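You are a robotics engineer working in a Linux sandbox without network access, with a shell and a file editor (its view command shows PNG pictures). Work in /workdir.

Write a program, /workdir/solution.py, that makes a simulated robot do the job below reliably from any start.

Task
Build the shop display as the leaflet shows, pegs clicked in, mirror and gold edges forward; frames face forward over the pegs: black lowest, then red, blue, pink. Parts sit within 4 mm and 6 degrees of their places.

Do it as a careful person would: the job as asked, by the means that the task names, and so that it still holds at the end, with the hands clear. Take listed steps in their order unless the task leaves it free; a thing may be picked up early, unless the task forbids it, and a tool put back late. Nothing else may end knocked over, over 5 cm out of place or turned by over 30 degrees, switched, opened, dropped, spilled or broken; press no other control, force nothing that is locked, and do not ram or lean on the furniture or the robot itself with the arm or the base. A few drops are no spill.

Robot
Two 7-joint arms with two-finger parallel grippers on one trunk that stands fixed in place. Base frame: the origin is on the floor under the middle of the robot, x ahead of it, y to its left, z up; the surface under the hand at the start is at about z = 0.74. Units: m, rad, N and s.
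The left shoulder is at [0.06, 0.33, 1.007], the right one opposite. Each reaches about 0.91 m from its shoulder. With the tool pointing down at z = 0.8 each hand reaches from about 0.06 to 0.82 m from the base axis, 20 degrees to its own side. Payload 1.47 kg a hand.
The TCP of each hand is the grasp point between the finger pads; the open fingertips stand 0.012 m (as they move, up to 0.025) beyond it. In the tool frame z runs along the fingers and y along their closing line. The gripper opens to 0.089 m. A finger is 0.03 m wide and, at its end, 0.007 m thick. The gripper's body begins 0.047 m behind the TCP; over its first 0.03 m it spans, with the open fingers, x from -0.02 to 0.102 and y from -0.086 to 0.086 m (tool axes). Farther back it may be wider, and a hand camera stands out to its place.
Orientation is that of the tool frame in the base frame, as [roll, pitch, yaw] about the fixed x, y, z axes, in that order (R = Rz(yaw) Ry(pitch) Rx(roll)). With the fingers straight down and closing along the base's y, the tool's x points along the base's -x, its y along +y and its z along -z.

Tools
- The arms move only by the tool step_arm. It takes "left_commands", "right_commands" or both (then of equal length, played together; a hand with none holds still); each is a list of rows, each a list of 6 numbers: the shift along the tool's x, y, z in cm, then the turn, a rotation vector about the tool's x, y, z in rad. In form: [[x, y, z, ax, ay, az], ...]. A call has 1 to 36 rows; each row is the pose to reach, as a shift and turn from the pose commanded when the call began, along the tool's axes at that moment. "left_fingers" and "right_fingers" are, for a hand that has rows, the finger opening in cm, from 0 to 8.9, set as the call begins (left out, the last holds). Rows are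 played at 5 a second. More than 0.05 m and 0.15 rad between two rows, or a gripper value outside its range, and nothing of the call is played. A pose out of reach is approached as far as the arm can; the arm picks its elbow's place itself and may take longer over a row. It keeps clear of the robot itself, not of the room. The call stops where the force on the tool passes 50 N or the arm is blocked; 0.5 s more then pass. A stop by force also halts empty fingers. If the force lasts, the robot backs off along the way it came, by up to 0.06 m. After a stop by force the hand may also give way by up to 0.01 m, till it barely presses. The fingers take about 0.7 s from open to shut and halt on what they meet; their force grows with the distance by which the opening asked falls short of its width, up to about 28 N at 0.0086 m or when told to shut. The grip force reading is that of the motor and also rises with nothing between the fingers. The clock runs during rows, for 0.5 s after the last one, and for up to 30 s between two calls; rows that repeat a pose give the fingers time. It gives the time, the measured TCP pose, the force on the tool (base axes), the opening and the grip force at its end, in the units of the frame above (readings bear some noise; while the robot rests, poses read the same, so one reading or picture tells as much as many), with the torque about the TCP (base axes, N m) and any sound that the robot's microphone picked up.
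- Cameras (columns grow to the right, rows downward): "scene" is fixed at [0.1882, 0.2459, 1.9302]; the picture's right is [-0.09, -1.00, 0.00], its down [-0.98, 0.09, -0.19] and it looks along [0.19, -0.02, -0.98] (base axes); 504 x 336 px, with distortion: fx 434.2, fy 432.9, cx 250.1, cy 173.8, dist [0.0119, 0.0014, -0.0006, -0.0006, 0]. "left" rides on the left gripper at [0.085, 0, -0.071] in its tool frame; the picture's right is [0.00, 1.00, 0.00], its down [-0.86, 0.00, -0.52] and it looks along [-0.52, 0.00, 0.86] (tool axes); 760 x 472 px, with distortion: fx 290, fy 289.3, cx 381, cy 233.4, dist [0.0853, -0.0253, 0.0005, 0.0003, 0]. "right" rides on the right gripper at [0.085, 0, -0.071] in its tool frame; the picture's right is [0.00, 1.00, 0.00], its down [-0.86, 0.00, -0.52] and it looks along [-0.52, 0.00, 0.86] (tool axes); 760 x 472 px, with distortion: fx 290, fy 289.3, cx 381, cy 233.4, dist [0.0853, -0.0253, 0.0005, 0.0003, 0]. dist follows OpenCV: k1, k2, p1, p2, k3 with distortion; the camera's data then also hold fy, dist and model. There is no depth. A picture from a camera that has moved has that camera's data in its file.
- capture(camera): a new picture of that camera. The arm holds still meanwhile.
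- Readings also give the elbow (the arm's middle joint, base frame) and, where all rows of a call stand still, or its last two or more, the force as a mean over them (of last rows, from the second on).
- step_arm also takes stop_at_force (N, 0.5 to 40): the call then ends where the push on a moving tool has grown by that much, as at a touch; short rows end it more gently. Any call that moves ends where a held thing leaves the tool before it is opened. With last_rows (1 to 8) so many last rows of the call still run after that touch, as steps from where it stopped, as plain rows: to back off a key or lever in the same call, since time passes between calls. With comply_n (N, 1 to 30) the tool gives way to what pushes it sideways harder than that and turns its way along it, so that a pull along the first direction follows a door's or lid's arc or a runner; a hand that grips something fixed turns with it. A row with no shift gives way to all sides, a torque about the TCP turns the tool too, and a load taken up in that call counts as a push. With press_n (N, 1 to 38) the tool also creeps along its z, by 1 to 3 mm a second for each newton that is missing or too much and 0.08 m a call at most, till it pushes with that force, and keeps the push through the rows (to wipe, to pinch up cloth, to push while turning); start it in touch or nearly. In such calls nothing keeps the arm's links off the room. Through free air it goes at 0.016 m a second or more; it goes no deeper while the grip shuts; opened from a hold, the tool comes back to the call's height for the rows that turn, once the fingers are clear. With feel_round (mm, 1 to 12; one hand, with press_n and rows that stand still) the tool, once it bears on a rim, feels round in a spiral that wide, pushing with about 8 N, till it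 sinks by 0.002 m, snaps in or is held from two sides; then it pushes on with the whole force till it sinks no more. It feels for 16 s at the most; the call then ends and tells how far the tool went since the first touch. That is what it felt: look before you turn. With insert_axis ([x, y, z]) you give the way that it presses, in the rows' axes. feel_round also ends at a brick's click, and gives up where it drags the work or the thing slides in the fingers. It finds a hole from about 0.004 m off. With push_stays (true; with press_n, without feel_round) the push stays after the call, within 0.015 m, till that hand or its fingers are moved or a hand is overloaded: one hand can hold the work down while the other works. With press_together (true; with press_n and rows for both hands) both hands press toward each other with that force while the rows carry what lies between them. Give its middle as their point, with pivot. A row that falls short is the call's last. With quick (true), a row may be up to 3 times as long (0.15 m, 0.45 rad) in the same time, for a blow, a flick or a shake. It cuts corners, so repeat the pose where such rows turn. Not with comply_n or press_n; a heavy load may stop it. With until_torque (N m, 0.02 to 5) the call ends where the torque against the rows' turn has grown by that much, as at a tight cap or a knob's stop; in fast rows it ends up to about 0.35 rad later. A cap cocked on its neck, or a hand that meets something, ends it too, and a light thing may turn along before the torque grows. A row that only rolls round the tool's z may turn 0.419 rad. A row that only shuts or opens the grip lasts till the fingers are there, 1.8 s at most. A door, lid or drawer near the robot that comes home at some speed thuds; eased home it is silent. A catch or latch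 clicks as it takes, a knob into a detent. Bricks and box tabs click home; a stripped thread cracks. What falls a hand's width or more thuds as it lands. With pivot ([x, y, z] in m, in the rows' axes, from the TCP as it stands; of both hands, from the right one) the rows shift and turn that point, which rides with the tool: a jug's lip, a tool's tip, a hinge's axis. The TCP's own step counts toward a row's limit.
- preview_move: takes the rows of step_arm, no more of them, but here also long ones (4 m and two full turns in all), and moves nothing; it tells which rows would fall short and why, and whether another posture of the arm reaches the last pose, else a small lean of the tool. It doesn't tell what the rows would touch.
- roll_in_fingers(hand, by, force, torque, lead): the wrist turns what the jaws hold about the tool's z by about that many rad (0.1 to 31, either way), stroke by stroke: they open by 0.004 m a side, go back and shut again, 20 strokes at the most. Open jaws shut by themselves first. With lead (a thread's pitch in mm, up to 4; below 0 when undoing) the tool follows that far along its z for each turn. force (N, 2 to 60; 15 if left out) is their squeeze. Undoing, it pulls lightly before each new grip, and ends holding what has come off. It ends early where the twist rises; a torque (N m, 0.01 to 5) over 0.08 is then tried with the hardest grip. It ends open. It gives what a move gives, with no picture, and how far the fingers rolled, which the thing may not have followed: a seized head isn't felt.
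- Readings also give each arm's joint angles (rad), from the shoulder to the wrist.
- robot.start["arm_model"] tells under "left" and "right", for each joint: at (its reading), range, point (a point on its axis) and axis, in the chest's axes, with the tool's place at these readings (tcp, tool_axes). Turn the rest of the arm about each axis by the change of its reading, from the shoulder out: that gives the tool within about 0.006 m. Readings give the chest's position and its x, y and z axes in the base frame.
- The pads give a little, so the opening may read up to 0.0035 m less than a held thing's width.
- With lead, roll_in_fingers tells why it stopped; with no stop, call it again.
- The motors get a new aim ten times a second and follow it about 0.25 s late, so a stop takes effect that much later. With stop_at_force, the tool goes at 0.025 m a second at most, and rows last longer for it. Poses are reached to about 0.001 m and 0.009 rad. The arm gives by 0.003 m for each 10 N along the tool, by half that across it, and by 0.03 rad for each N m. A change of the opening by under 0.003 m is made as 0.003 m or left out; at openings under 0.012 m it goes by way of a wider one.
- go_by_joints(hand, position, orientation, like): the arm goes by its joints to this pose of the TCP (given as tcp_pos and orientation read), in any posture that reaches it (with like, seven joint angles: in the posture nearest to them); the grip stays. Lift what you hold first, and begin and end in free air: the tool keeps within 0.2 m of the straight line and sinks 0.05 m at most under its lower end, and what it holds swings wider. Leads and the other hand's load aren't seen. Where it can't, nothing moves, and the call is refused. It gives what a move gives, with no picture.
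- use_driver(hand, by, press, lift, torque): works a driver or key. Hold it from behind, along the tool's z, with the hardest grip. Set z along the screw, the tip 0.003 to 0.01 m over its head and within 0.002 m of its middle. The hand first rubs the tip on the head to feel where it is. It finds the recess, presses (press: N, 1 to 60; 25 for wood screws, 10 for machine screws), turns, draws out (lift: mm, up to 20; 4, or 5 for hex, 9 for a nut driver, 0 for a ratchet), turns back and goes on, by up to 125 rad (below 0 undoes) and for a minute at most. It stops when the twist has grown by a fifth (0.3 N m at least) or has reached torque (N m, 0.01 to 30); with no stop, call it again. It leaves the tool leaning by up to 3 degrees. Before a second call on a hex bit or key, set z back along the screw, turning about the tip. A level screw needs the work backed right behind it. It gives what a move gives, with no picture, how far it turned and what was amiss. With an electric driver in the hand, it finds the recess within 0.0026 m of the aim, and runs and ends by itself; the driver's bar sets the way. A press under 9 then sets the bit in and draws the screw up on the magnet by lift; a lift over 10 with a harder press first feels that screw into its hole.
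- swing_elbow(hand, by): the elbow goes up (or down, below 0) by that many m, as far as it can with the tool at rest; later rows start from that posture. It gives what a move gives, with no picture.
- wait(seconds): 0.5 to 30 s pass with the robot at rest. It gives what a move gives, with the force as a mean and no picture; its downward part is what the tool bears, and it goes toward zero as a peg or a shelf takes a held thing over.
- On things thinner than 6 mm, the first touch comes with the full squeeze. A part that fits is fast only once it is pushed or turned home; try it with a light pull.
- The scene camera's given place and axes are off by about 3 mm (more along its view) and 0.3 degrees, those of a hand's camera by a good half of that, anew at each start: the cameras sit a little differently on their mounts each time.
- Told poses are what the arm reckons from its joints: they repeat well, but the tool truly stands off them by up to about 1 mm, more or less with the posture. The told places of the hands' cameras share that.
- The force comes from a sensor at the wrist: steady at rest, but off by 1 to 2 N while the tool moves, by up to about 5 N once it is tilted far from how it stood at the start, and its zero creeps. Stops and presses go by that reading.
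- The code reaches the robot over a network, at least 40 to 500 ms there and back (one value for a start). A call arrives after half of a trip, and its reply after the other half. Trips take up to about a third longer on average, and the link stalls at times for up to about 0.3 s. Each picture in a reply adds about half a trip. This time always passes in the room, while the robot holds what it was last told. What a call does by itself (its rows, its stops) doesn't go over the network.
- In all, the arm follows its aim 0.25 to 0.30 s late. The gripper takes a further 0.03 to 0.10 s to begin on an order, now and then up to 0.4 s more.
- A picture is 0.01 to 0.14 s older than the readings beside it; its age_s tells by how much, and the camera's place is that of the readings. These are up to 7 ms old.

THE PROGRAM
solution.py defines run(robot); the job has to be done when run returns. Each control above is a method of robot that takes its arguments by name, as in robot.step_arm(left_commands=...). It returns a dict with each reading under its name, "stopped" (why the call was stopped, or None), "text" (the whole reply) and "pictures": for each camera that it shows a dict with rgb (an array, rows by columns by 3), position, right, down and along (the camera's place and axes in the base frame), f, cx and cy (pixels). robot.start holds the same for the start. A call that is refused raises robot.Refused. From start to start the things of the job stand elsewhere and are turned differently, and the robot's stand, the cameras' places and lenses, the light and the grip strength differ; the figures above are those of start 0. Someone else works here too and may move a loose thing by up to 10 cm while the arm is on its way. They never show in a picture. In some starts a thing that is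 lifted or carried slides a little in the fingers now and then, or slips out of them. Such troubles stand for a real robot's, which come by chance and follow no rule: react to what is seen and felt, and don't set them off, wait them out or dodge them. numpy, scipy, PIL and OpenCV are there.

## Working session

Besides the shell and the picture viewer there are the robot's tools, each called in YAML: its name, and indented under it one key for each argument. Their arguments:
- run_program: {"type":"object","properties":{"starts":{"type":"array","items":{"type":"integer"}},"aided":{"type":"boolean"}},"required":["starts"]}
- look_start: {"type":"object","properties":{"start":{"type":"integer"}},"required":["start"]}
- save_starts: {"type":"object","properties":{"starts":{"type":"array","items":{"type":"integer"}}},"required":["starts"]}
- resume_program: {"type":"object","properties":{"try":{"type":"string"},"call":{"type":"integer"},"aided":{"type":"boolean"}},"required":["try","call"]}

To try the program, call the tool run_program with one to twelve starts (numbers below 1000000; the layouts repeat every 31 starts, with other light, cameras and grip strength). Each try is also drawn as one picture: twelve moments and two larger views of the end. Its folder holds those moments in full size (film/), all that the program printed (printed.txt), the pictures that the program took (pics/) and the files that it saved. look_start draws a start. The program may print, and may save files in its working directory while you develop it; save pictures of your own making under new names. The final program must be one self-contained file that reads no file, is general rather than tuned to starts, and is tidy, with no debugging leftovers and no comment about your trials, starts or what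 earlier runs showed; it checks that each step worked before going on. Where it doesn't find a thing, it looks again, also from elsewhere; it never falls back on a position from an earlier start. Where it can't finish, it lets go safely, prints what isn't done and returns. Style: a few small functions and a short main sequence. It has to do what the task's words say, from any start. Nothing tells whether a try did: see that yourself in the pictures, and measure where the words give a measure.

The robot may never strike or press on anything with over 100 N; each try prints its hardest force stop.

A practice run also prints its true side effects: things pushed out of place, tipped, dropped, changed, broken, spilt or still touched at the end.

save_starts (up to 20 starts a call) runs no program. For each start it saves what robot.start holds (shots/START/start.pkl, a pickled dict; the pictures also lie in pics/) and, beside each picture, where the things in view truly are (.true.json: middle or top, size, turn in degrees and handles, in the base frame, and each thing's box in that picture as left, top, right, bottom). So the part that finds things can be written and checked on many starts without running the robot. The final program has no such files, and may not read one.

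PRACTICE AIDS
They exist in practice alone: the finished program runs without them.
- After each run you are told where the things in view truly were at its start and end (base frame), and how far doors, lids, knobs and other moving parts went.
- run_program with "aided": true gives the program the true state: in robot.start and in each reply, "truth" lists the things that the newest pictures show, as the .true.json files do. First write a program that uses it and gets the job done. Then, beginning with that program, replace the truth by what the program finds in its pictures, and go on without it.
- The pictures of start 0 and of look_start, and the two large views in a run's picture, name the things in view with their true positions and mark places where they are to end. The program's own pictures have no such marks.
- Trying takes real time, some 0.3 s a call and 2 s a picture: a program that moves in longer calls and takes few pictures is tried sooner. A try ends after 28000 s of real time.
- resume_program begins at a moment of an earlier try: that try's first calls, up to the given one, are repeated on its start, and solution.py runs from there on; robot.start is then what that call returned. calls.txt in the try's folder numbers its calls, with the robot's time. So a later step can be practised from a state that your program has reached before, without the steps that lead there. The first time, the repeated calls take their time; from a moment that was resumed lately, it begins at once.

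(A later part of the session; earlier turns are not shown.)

```bash
cd /workdir; ls; wc -l src/*; cat src/a_geometry.py
```

```text
__pycache__
data.py
dev
dv.py
geo.py
mont.py
ortho.py
pics
runs
shots
solution.py
src
src_020
src_021
start0
sub.py
truth.py
view
   223 src/a_geometry.py
   313 src/b_vision.py
   288 src/c_arms.py
   175 src/d_parts.py
   329 src/e_bench.py
   198 src/f_plans.py
   273 src/g_skills.py
   160 src/h_run.py
  1959 total
"""Builds the shop display of the leaflet from the parts on the bench.

Every part, rack and gripper is a set of painted boxes. The same boxes serve to find a part in the
pictures, to measure its pose, and to keep the arms clear. Poses are 4 x 4 matrices; shapes are in mm.
"""
import contextlib
import functools
import itertools
import math
from dataclasses import dataclass, field, replace

import cv2
import numpy as np
from scipy.linalg import block_diag
from scipy.spatial.transform import Rotation

MM = 0.001
TABLE = 0.74
X, Y, Z = np.eye(3)
RANDOM = np.random.default_rng(0)


# ---------------------------------------------------------------- poses and boxes

def pose(at=(0, 0, 0), turn=(0, 0, 0)):
    at, turn = np.broadcast_arrays(np.array(at, float), np.array(turn, float))
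    result = np.zeros(at.shape[:-1] + (4, 4))
    result[..., :3, :3] = Rotation.from_rotvec(turn.reshape(-1, 3).copy()).as_matrix().reshape(at.shape + (3,))
    result[..., :3, 3], result[..., 3, 3] = at, 1
    return result


def pose_of(x, y, z, at):
    result = np.eye(4)
    result[:3] = np.transpose([x, y, z, at])
    return result


def turn_about(point, turn):
    return pose(point) @ pose(turn=turn) @ pose(-np.asarray(point))


def turn_of(poses):
    return Rotation.from_matrix(poses[..., :3, :3]).as_rotvec()


def place(poses, points):
    """Points of a body in the outer frame, for one pose or many."""
    if np.ndim(points) == 1:
        return poses[..., :3, :3] @ points + poses[..., :3, 3]
    return points @ poses[..., :3, :3].swapaxes(-1, -2) + poses[..., None, :3, 3]


def length(vectors):
    return np.linalg.norm(vectors, axis=-1)


def unit(vectors):
    return vectors / (length(vectors)[..., None] + 1e-12)


inverse = np.linalg.inv
BOX = np.dtype([('pose', float, (4, 4)), ('half', float, 3), ('paint', 'U8')])
SIGNS = np.array(list(itertools.product((-1, 1), repeat=3)))


def box(paint, *spans):
    """A box from its spans along x, y and z; a single number stands for a span about zero."""
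    ends = np.array([span if np.ndim(span) else (-span, span) for span in spans]) * MM
    return np.array([(pose(ends.mean(1)), np.ptp(ends, axis=1) / 2, paint)], BOX)


def wire(paint, points, deep, wide):
    """Bars from point to point, so deep along y and so wide across."""
    bars = []
    for a, b in zip(np.array(points[:-1]), np.array(points[1:])):
        along = unit(b - a)
        across = unit(np.cross(along, Y))
        bars.append((pose_of(along, np.cross(across, along), across, (a + b) / 2 * MM),
                     np.array([length(b - a), deep, wide]) / 2 * MM, paint))
    return np.array(bars, BOX)


def cylinder(paint, radius, span, sides=8):
    half = math.pi / sides
    slab = box(paint, radius * math.cos(half), radius * math.sin(half), span)
    return moved(slab, pose(turn=np.outer(np.arange(sides // 2) * 2 * half, Z))).ravel()


def moved(boxes, poses):
    placed = poses[..., None, :, :] @ boxes['pose']
    result = np.broadcast_to(boxes, placed.shape[:-2]).copy()
    result['pose'] = placed
    return result


def joined(groups):
    return np.concatenate([np.zeros(0, BOX), *groups])


def corners(boxes):
    return place(boxes['pose'], SIGNS * boxes['half'][..., None, :])


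def cast(origin, rays, boxes):
    """For each ray: how far along it the first box is met, which box that is, and its normal there."""
    axes, half = boxes['pose'][:, :3, :3], boxes['half'].T[..., None].astype('f4')
    start = np.einsum('mi,mij->jm', origin - boxes['pose'][:, :3, 3], axes)[..., None].astype('f4')
    ways = (axes.transpose(2, 0, 1) @ rays.T + 1e-9).astype('f4')
    middle, spread = -start / ways, half / np.abs(ways)
    enters, leaves = middle - spread, (middle + spread).min(0)
    enter = enters.max(0)
    enter[(enter > leaves) | (enter < 0)] = np.inf
    first, each = enter.argmin(0), np.arange(len(rays))
    normals = axes[first, :, enters[:, first, each].argmax(0)]
    return enter[first, each], first, -normals * np.sign((normals * rays).sum(1))[:, None]


def separation(a, b):
    """For pairs of boxes: the widest gap between them along any of their axes, or across two of them."""
    u, v = (np.ascontiguousarray(boxes['pose'][:, :3].transpose(2, 1, 0), 'f4') for boxes in (a, b))
    crossed = np.cross(u[:3, None], v[None, :3], axis=2).reshape(9, 3, -1)
    lines = np.concatenate([u[:3], v[:3], crossed])
    spans = np.concatenate([u[:3] * a['half'].T[:, None], v[:3] * b['half'].T[:, None], u[3:] - v[3:]], dtype='f4')
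    along, sizes = np.abs(np.einsum('lin,sin->sln', lines, spans)), np.linalg.norm(lines, axis=1)
    return ((along[6] - along[:6].sum(0) - 1e-7) / (sizes + 1e-6)).max(0)


def clearance(bodies, obstacles, enough=0.03):
    """For each row of boxes, its gap to the obstacles (below zero where they overlap)."""
    flat, gaps = bodies.ravel(), np.full(bodies.size, enough)
    points, radii = flat['pose'][:, :, 3].T.astype('f4', order='C'), length(flat['half']).astype('f4')
    near = [np.flatnonzero((np.abs(to_local @ points) - half).max(0) < radii + enough) for to_local, half in
            zip(inverse(obstacles['pose'])[:, :3].astype('f4'), obstacles['half'][..., None].astype('f4'))]
    own, other = np.concatenate([np.zeros(0, int), *near]), np.repeat(np.arange(len(near)), [len(each) for each in near])
    for first in range(0, len(own), 2000):
        pairs = slice(first, first + 2000)
        np.minimum.at(gaps, own[pairs], separation(flat[own[pairs]], obstacles[other[pairs]]))
    return gaps.reshape(bodies.shape).min(-1)


class Shape:
    """Boxes, with points along their edges that the pictures are compared with."""

    def __init__(self, *groups):
        self.boxes = joined(groups)
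        self.corners = corners(self.boxes).reshape(-1, 3)
        self.centre = (self.corners.min(0) + self.corners.max(0)) / 2
        self.size = length(np.ptp(self.corners, axis=0))
        edges = []
        for frame, half, paint in self.boxes:
            for axis in np.flatnonzero(half > 1.9 * MM):
                count = math.ceil(math.sqrt(half[axis] / self.size * 250))
                along = np.outer((np.arange(count) + 0.5) / count * 2 - 1, frame[:3, axis] * half[axis])
                for signs in SIGNS[SIGNS[:, axis] > 0] * (np.arange(3) != axis):
                    inward = -frame[:3, :3] @ (signs * np.minimum(half, self.size / 30))
                    edges += [(point, frame[:3, axis], frame[:3, :3] @ signs, inward, paint)
                              for point in place(frame, signs * half) + along]
        edges = np.array(edges, [(name, float, 3) for name in ('at', 'along', 'out', 'in')] + [('paint', 'U8')])
        local = place(inverse(self.boxes['pose']), edges['at'] + 0.2 * MM * edges['out'])
        self.edges = RANDOM.permutation(edges[~(np.abs(local) < self.boxes['half'][:, None]).all(2).any(0)])


# ---------------------------------------------------------------- the parts
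# Axes as in the finished display: x to the viewer's right, y to the back, z up, from the middle of the foot.

def side_panel():
    treads = [box('navy', 2.5, (50 * k - 111, 50 * k - 61), (0, 34 + 28 * k)) for k in range(4)]
    tabs = [box('navy', 2.5, (50 * k - 96, 50 * k - 76), (34 + 28 * k, 39 + 28 * k)) for k in range(4)]
    prongs = [box('navy', 2.5, span, (116, 150)) for span in ((89, 97.5), (102.5, 111))]
    return Shape(*treads, *tabs, box('navy', 2.5, (89, 111), (0, 116)), *prongs)


def spectacles(paint):
    angles = np.linspace(0, 2 * math.pi, 13)
    rim = np.c_[34.4 + 25.1 * np.cos(angles), -1.4 + 1.9 * np.cos(angles), 23.3 + 21.6 * np.sin(angles)]
    front = ((rim, 2.5), ([(0, -4.2, 34.8), (10, -3.1, 32.1)], 2.9), ([(57, 0.4, 31.4), (68, 3.6, 31.4)], 4.3))
    inner = [(-66, 6.2, 32.4), (15.9, 6.4, 32.3), (32, 6.6, 25.3), (55.7, 6.4, 2)]
    outer = [(66, 6.2, 32.4), (-15.7, 17.8, 32.3), (-31, 20.1, 25.3), (-54.6, 23.3, 2)]
    return Shape(*(wire(paint, np.multiply(points, (side, 1, 1)), 3.6, wide) for side in (-1, 1) for points, wide in front),
                 wire(paint, inner, 2, 3.8), wire(paint, outer, 2, 3.8))


PLINTH = Shape(box('wood', 98, 128, (0, 17.5)), box('shade', 50.3, (-118.3, -113.7), (17.5, 17.6)),
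               *(box('shade', (x - 2.8, x + 2.8), (-102.3, 120.3), (17.5, 17.6)) for x in (-78, 78)),
               *(box('wood', span, 128, (17.5, 20)) for span in ((-98, -90), (90, 98))),
               *(box('wood', 98, span, (17.5, 20)) for span in ((-128, -124), (124, 128))))
PANEL = side_panel()
SHELF = Shape(box('white', 90, (-20, 24), (0, 5)), box('gold', 90, (-24, -20), (0, 5)),
              box('shade', 2.7, (-13.7, -8.3), (-0.1, 5.1)),
              *(box('shade', (x - 2.9, x + 2.9), 10.4, (-0.1, 5.1)) for x in (-78, 78)))
PEG = Shape(cylinder('gold', 3, (0, 5)), cylinder('gold', 6.5, (5, 17), 12), cylinder('gold', 5, (16.8, 20.8)))
MIRROR = Shape(box('white', 90, 2, (0, 100)), box('white', 30, 2, (100, 112)), box('glass', 71, (-2.1, -2), (16, 94)))
HEADER = Shape(box('teal', 75, 6, (0, 40)))
PLATE = Shape(box('red', 50, 2, (0, 34)))
FRAMES = {paint: spectacles(paint) for paint in ('black', 'red', 'blue', 'pink')}

RAILS = Shape(*(box('grey', (x - 6, x + 6), 150, (0, 12)) for x in (-50, 50)))
PANEL_RACK = Shape(box('grey', 37, 120, (0, 17)))
MIRROR_RACK = Shape(box('grey', (-200, 100), (-87, 13), (0, 17)))
DISH = Shape(box('purple', 25, 25, (0, 15)))
CARTON = Shape(box('card', 80, 55, (0, 90)))
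LEAFLET = Shape(moved(box('white', 212, (0, 4), (0, 300)), pose(turn=-0.496 * X)))


def tip_of(opening):
    """How far the fingertips stand beyond the TCP."""
    return -0.0305 + math.sqrt(0.055 ** 2 - (opening / 2 - 0.009) ** 2)


def fingers(opening, pieces=((14.8, 7.5, 17.5, 0), (14.8, 8.5, 38, 17.5))):
    """Pairs of boxes, each so wide, so thick from the pad outward, and from so far to so far behind the tip."""
    tip, pad = tip_of(opening) / MM, opening / 2 / MM
    return joined(box('black', wide, sorted((side * pad, side * (pad + thick))), (tip - far, tip - near))
                  for wide, thick, far, near in pieces for side in (-1, 1))


def gripper(opening):
    """Fingers, knuckles, body and camera in the tool frame."""
    knuckles = (7.5, 55 - 0.11 * opening / MM, 107, 62)
    return joined([fingers(opening, ((14.8, 7.5, 38, 0), (10, 15, 38, 12), (15, 23, 54, 38), (15, 33, 72, 54), knuckles)),
                   box('white', (-22, 28), 52, (-85, -47)), box('white', (-55, 38), 50, (-160, -85)),
                   box('black', (28, 105), 17, (-110, -58))])
```

```bash
cd /workdir; cat src/b_vision.py
```

```text
# ---------------------------------------------------------------- seeing

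ANY = (-9, -9, 369, 369)
PAINTS = {  # Ranges of hue (degrees), saturation and brightness: from, wholly from, wholly to, to.
    'table': [((125, 140, 158, 167), (0.15, 0.27, 0.6, 0.7), (0.15, 0.25, 2, 2))],
    'teal': [((161, 170, 190, 198), (0.2, 0.33, 2, 2), (0.06, 0.14, 2, 2)),
             ((152, 160, 190, 198), (0.56, 0.68, 2, 2), (0.06, 0.14, 2, 2))],
    'navy': [((180, 200, 242, 255), (0.1, 0.2, 2, 2), (0.02, 0.08, 0.68, 0.8))],
    'blue': [((175, 212, 245, 258), (0.28, 0.45, 2, 2), (0.12, 0.22, 2, 2))],
    'red': [((-16, -8, 12, 26), (0.25, 0.52, 2, 2), (0.15, 0.28, 2, 2))],
    'pink': [((-40, -25, 8, 25), (0.06, 0.17, 0.42, 0.55), (0.36, 0.52, 2, 2))],
    'gold': [((36, 42, 65, 95), (0.28, 0.45, 2, 2), (0.14, 0.26, 2, 2)),
             ((28, 34, 65, 95), (0.58, 0.7, 2, 2), (0.14, 0.26, 2, 2)),
             ((28, 36, 105, 122), (0.5, 0.62, 2, 2), (0.05, 0.1, 0.33, 0.45))],
    'wood': [((18, 25, 41, 48), (0.2, 0.3, 0.8, 2), (0.12, 0.3, 2, 2))],
    'card': [((18, 25, 56, 66), (0.25, 0.36, 2, 2), (0.12, 0.24, 2, 2))],
    'purple': [((250, 265, 300, 315), (0.25, 0.4, 2, 2), (0.06, 0.14, 2, 2))],
    'white': [(ANY, (-1, -1, 0.17, 0.27), (0.5, 0.72, 2, 2))],
    'grey': [(ANY, (-1, -1, 0.16, 0.28), (-1, -1, 0.7, 0.85))],
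    'black': [(ANY, (-1, -1, 0.36, 0.52), (-1, -1, 0.17, 0.42))],
    'shade': [(ANY, (-1, -1, 2, 2), (-1, -1, 0.35, 0.7))],
    'glass': [(ANY, (-1, -1, 2, 2), (-1, -1, 0.5, 0.7))]}


class View:
    """A picture freed of its distortion, with the pose of its camera and the robot's boxes at that time."""

    def __init__(self, picture, camera, robot_boxes, gain):
        self.camera, self.robot_boxes, self.gain, self.known = camera, robot_boxes, gain, {}
        self.focal, self.middle = np.array([picture['f'], picture['fy']]), np.array([picture['cx'], picture['cy']]) - 0.5
        self.lens = np.r_[np.c_[np.diag(self.focal), self.middle], [Z]]
        whole = np.dstack([picture['rgb'], np.full(picture['rgb'].shape[:2], 255)]).astype(np.uint8)
        flat = cv2.undistort(whole, self.lens, np.array(picture['dist'], float))
        self.rgb, self.valid = cv2.GaussianBlur(flat[..., :3], (0, 0), 0.5), (flat[..., 3] == 255).astype(np.uint8)
        self.hsv = cv2.cvtColor(self.rgb, cv2.COLOR_RGB2HSV_FULL)

    def project(self, points):
        local = (points - self.camera[:3, 3]) @ self.camera[:3, :3]
        return local[..., :2] / np.maximum(local[..., 2:], 0.005) * self.focal + self.middle, local[..., 2]

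    def rays(self, pixels):
        return np.c_[(pixels - self.middle) / self.focal, np.ones(len(pixels))] @ self.camera[:3, :3].T

    def likeness(self, paint):
        """How much each pixel looks like this paint, from 0 to 255."""
        if paint not in self.known:
            level, ramp, layers = np.arange(256) / 256, (0, 255, 255, 0), []
            for hue, saturation, brightness in PAINTS[paint]:
                table = np.dstack([np.interp((level * 360 - hue[0]) % 360 + hue[0] + 1e-6, hue, ramp),
                                   np.interp(level, saturation, ramp), np.interp(level * self.gain, brightness, ramp)])
                h, s, v = cv2.split(cv2.LUT(self.hsv, table.astype(np.uint8)))
                layers.append(np.minimum(np.minimum(h, s), v))
            self.known[paint] = np.max(layers, 0) * self.valid
        return self.known[paint]

    def cover(self, boxes, shown=True):
        """The pixels of these boxes, or of those that are to be shown as far as higher ones leave them in sight."""
        mask, points = np.zeros_like(self.valid), corners(boxes)
        (pixels, depths), shown = self.project(points), np.broadcast_to(shown, len(boxes))
        for k in np.argsort(points[..., 2].max(1)):
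            if depths[k].max() > 0.005:
                cv2.fillConvexPoly(mask, cv2.convexHull(np.rint(pixels[k]).astype(np.int32)), int(shown[k]))
        return grown(mask, 2)

    def evidence(self, paints, others):
        """Likeness to each paint, without the pixels that the robot and other things account for."""
        told = np.maximum(self.cover(self.robot_boxes) * 255, grown(255 - grown(255 - self.likeness('black'), 9), 9) * ('black' in paints))
        for paint in set(others['paint']):
            shown = others['paint'] == paint
            told = np.maximum(told, (self.cover(others, shown) if paint == 'wood' else self.cover(others[shown])) * self.likeness(paint))
        return np.array([cv2.subtract(self.likeness(paint), grown(told, 1)) for paint in paints])


def grown(image, pixels):
    return cv2.dilate(image, np.ones((2 * pixels + 1,) * 2, np.uint8))


def sample(image, pixels):
    return cv2.remap(image, pixels.astype('f4'), None, cv2.INTER_LINEAR) if len(pixels) else np.zeros(pixels.shape[:2])


@dataclass
class Play:
    """How far a thing may be off: within a plane (shift, turn) and out of it (lift, tilt)."""
    shift: float
    turn: float
    lift: float = 1 * MM
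    tilt: float = 0.004
    normal: np.ndarray = field(default_factory=Z.copy)

    def spread(self):
        along, zero = np.outer(self.normal, self.normal), np.zeros((3, 3))
        across = np.eye(3) - along
        return np.block([[self.shift * across + self.lift * along, zero], [zero, self.turn * along + self.tilt * across]])


def nudged(poses, pivot, steps):
    centre = place(poses, pivot)
    return pose(centre + steps[..., :3], steps[..., 3:]) @ pose(-centre) @ poses


class Search:
    """Finds poses that put a shape's paints inside its edges, and not outside them."""

    def __init__(self, shape, views, others):
        edges = shape.edges[shape.edges['paint'] != 'glass'][:200]
        paints, self.paint = np.unique(edges['paint'], return_inverse=True)
        self.shape, self.views = shape, views
        self.points = np.stack([edges['at'] + edges['in'], edges['at'] + edges['out'] * max(2.5 * MM, shape.size / 40)], 1)
        self.sharp = [view.evidence(paints, others) for view in views]
        self.soft = [np.array([cv2.blur(layer, (5, 5)) for layer in layers]) for layers in self.sharp]

    def score(self, poses, images, count):
        points = self.points[:count].reshape(-1, 3)
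        points, total = np.c_[points, np.ones(len(points))].T.astype('f4'), 0
        weights = np.tile(np.float32([1, -0.7]), points.shape[1] // 2)
        for view, layers in zip(self.views, images):
            rows = (view.lens @ inverse(view.camera)[:3] @ poses).astype('f4').swapaxes(0, 1)
            u, v, depth = rows @ points
            depth = np.maximum(depth, 0.005)
            v = np.clip(v / depth, 0, layers.shape[1] - 1) + np.repeat(self.paint[:count], 2).astype('f4') * layers.shape[1]
            total = total + cv2.remap(np.concatenate(layers), u / depth, v, cv2.INTER_NEAREST) @ weights
        return total

    def guesses(self, resting, inside):
        """Poses like the resting ones, turned anyhow, with a point of the shape on a pixel of its paint."""
        main, count = np.bincount(self.paint).argmax(), 24000 // len(self.views)
        found = [resting[:1]]
        for view, layers in zip(self.views, self.sharp):
            pixels = np.argwhere(layers[main] > 100)[:, ::-1]
            if len(pixels):
                poses = pose(turn=np.outer(RANDOM.uniform(0, 2 * math.pi, count), Z)) @ RANDOM.choice(resting, count)
                own = place(poses, RANDOM.choice(self.points[self.paint == main, :1], count))[:, 0]
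                rays, eye = view.rays(RANDOM.choice(pixels, count)), view.camera[:3, 3]
                poses[:, :3, 3] += eye + rays * ((own[:, 2] - eye[2]) / np.minimum(rays[:, 2], -0.01))[:, None] - own
                found.append(poses[inside(place(poses, self.shape.centre))])
        return np.concatenate(found)

    def distinct(self, poses, scores, count):
        """The best poses, leaving out those that are nearly the same as a better one."""
        marks, left, picked = place(poses, self.points[:12, 0]), np.argsort(-scores), []
        while len(left) and len(picked) < count:
            picked.append(left[0])
            left = left[length(marks[left] - marks[left[0]]).max(1) > max(5 * MM, self.shape.size / 25)]
        return poses[picked]

    def climb(self, poses, play, keep):
        """The best poses reached from these by ever smaller random steps, best first."""
        poses = poses[np.argsort(-self.score(poses, self.soft, 24))[:2500]]
        poses = self.distinct(poses, self.score(poses, self.soft, 80), keep)
        for stage in range(10):
            steps = RANDOM.normal(size=(len(poses), 24 + 4 * stage, 6)) @ play.spread() * 0.72 ** stage
            steps *= RANDOM.random(steps.shape[:2])[..., None] * (np.arange(steps.shape[1]) > 0)[:, None]
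            tries = nudged(poses[:, None], self.shape.centre, steps)
            scores = self.score(tries.reshape(-1, 4, 4), self.soft if stage < 6 else self.sharp, 80 + 13 * stage)
            scores = scores.reshape(len(poses), -1)
            poses = self.distinct(tries[np.arange(len(poses)), scores.argmax(1)], scores.max(1), max(3, len(poses) * 0.72))
        return poses


class Outline:
    """The edges of a shape that show in a view, and what lies on their two sides."""

    def __init__(self, view, shape, where, others):
        edges = shape.edges[:800]
        pixels, depth = view.project(place(where, edges['at']))
        along, out = (view.project(place(where, edges['at'] + 1e-4 * edges[way]))[0] - pixels for way in ('along', 'out'))
        normals = unit(along[:, ::-1] * (1, -1))
        normals *= np.where((normals * out).sum(1) < 0, -1, 1)[:, None]
        keep = (depth > 0.03) & (length(along) * depth > 0.006)
        keep &= sample(view.valid, pixels[:, None] + normals[:, None] * [[-4], [4]]).min(1) > 0
        others = joined([others, view.robot_boxes])
        spots = view.project(corners(others))[0]
        near = (spots.max(1) > pixels.min(0) - 2).all(1) & (spots.min(1) < pixels.max(0) + 2).all(1)
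        boxes, eye = joined([moved(shape.boxes, where), others[near]]), view.camera[:3, 3]
        keep[keep] = cast(eye, view.rays(pixels[keep]), boxes)[0] > depth[keep] - 0.8 * MM
        pixels, normals, depth = pixels[keep], normals[keep], depth[keep]
        paint, own, upness, hidden = [], [], [], False
        for side in (-1.2, 1.2):
            far, which, normal = cast(eye, view.rays(pixels + side * normals), boxes)
            paint.append(np.where(np.isinf(far), 'table', boxes['paint'][which]))
            own.append(np.isfinite(far) & (which < len(shape.boxes)))
            upness.append(np.where(np.isinf(far), 1, normal[:, 2]))
            hidden = hidden | (~own[-1] & (far < depth - 2 * MM))
        same, step = paint[0] == paint[1], upness[0] - upness[1]
        shows = own[0] & ~hidden & (~same | (np.abs(step) > 0.6))
        self.view, self.at, self.normals = view, edges['at'][keep][shows], normals[shows]
        self.inner, self.outer = paint[0][shows], np.where(own[1], paint[1], '')[shows]
        self.crease = (same * np.sign(step))[shows, None]

    def measure(self, where, reach):
        """For each edge point: the pixel where the edge is seen, and how clearly."""
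        view, offsets = self.view, np.arange(-2 * reach - 3, 2 * reach + 4) / 2
        pixels = view.project(place(where, self.at))[0]
        lines = pixels[:, None] + self.normals[:, None] * offsets[:, None]
        colours = sample(view.rgb, lines).astype(float)
        slope = length(colours[:, 4:-2] - colours[:, 2:-4])
        darkens = np.sign(colours[:, :-6].sum(2) - colours[:, 6:].sum(2))
        fits = np.zeros_like(slope)
        for paint in set(self.inner) | set(self.outer) - {''}:
            like = sample(view.likeness(paint), lines) / 255
            before, after = like[:, :-6], like[:, 6:]
            inner = np.where(self.crease, (darkens == self.crease) * np.minimum(before, after) * 0.6, before - after)
            fits = np.maximum(fits, (self.inner == paint)[:, None] * inner)
            fits = np.maximum(fits, (self.outer == paint)[:, None] * (self.crease == 0) * (after - before))
        offsets = offsets[3:-3]
        best = (np.sqrt(slope) * fits * np.exp(-(offsets / reach) ** 2)).argmax(1)
        centre, each = offsets[best], np.arange(len(best))
        for _ in range(3):
            weights = slope ** 2 * np.exp(-(offsets - centre[:, None]) ** 2 / 1.5) + 1e-9
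            centre = weights @ offsets / weights.sum(1)
        clear = np.minimum(1, 2.5 * fits[each, best]) * np.clip(slope[each, best] / 6 - 0.5, 0, 1)
        return pixels + self.normals * centre[:, None], clear

    def errors(self, where, seen, pivot):
        """How far the seen edges are from the shape's, and how that changes with a small step of the shape."""
        view, points = self.view, place(where, self.at)
        pixels, depth = view.project(points)
        by_shift = np.c_[self.normals * view.focal, -(self.normals * (pixels - view.middle)).sum(1)] / depth[:, None]
        by_shift = by_shift @ view.camera[:3, :3].T
        return ((seen - pixels) * self.normals).sum(1), np.c_[by_shift, np.cross(points - place(where, pivot), by_shift)]


@dataclass
class Fit:
    pose: np.ndarray
    matched: float = 0.0
    expected: int = 0

    @property
    def share(self):
        return self.matched / (self.expected + 4)

    @property
    def worth(self):
        return self.share * self.matched


def fit(shape, views, others, start, play, guess=None, pivot=None):
    """Lays the shape's edges on those in the views, keeping within the play about the guess.

    Blur moves all edges in or out a little. That swell is found along with the pose, lest it be taken for distance.
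    """
    where, guess, swell = start, start if guess is None else guess, 0
    pivot, stiffness = shape.centre if pivot is None else pivot, block_diag(inverse(play.spread() @ play.spread()), 1 / 0.4 ** 2)
    for stage, reach in enumerate((7, 4, 3, 3)):
        if stage % 2 == 0:
            outlines = [o for o in (Outline(view, shape, where, others) for view in views) if len(o.at) > 3]
        if not outlines:
            return Fit(start)
        seen, clear = zip(*(o.measure(where, reach) for o in outlines))
        clear = np.concatenate(clear)
        for scale in np.geomspace(reach * 0.7, reach * 0.3, 4):
            errors, slopes = map(np.concatenate, zip(*(o.errors(where, s, pivot) for o, s in zip(outlines, seen))))
            errors, slopes = errors - swell, np.c_[slopes, np.ones(len(slopes))]
            weights = clear / (1 + (errors / scale) ** 2) ** 2
            weights *= 1.5 * min(1, 60 / (weights.sum() + 1e-9))
            off = np.r_[place(where, pivot) - place(guess, pivot), turn_of(where @ inverse(guess)), swell]
            step = np.linalg.solve(slopes.T * weights @ slopes + stiffness, slopes.T @ (weights * errors) - stiffness @ off)
            where, swell = nudged(where, pivot, step[:6]), np.clip(swell + step[6], -1, 1)
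    return Fit(where, (clear * np.exp(-(errors / 1.5) ** 2)).sum(), len(clear))


def calibrated(mount, views, opening):
    """The camera's true pose on its hand, from where the open fingers show in views taken in the tool frame."""
    shape, play = Shape(fingers(opening)), Play(1.8 * MM, 0.002, 1.8 * MM, 0.002)
    found = Fit(np.eye(4))
    for _ in range(2):
        found = fit(shape, views, gripper(opening)[4:10], found.pose, play, np.eye(4), mount[:3, 3])
    return inverse(found.pose) @ mount if found.share > 0.5 else mount


def best_fit(shape, views, others, starts, play):
    return max((fit(shape, views, others, start, play) for start in starts), key=lambda found: found.worth)


def turned_round(shape, where):
    """The pose that is most easily taken for this one."""
    return where @ turn_about(shape.centre, math.pi * (X if shape is PEG else Z))


def refit(shape, views, others, starts, play, roam):
    """The fit at the first of these poses, unless one within the roaming play of any of them is clearly better."""
    near = fit(shape, views, others, starts[0], play)
    steps = RANDOM.normal(size=(300, len(starts), 6)) @ roam.spread()
    poses = Search(shape, views, others).climb(nudged(np.array(starts), shape.centre, steps).reshape(-1, 4, 4), roam, 12)
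    far = best_fit(shape, views, others, poses[:2], play)
    return far if far.worth > 1.15 * near.worth + 0.5 else near


def find(shape, views, others, resting, play, inside):
    """Looks for a shape wherever its centre is inside, in poses like the resting ones."""
    search = Search(shape, views, others)
    poses = search.climb(search.guesses(resting, inside), replace(play, shift=shape.size / 4, turn=0.6), 48)
    return best_fit(shape, views, others, [*poses[:3], turned_round(shape, poses[0])], play)


def bench_outline(views):
    """The corners of the green top, from where the views show it."""
    xs, ys = np.meshgrid(np.arange(0.1, 1.2, 0.005), np.arange(-0.7, 1.1, 0.005))
    cells = np.dstack([xs, ys, np.full_like(xs, TABLE)])
    green = np.any([sample(view.likeness('table') * (view.hsv[..., 1] > 80), view.project(cells)[0]) > 128 for view in views], 0)
    pieces = cv2.connectedComponents(cv2.erode(green.astype(np.uint8), np.ones((3, 3), np.uint8)))[1]
    largest = np.bincount(pieces[pieces > 0]).argmax()
    return cv2.convexHull(cells[pieces == largest][:, :2].astype('f4'))[:, 0]


def within(outline, points):
    """How far the points lie inside a convex outline."""
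    inward = unit((np.roll(outline, -1, 0) - outline)[:, ::-1] * (-1, 1))
    return (points[..., :2] @ inward.T - (outline * inward).sum(1)).min(-1)
```

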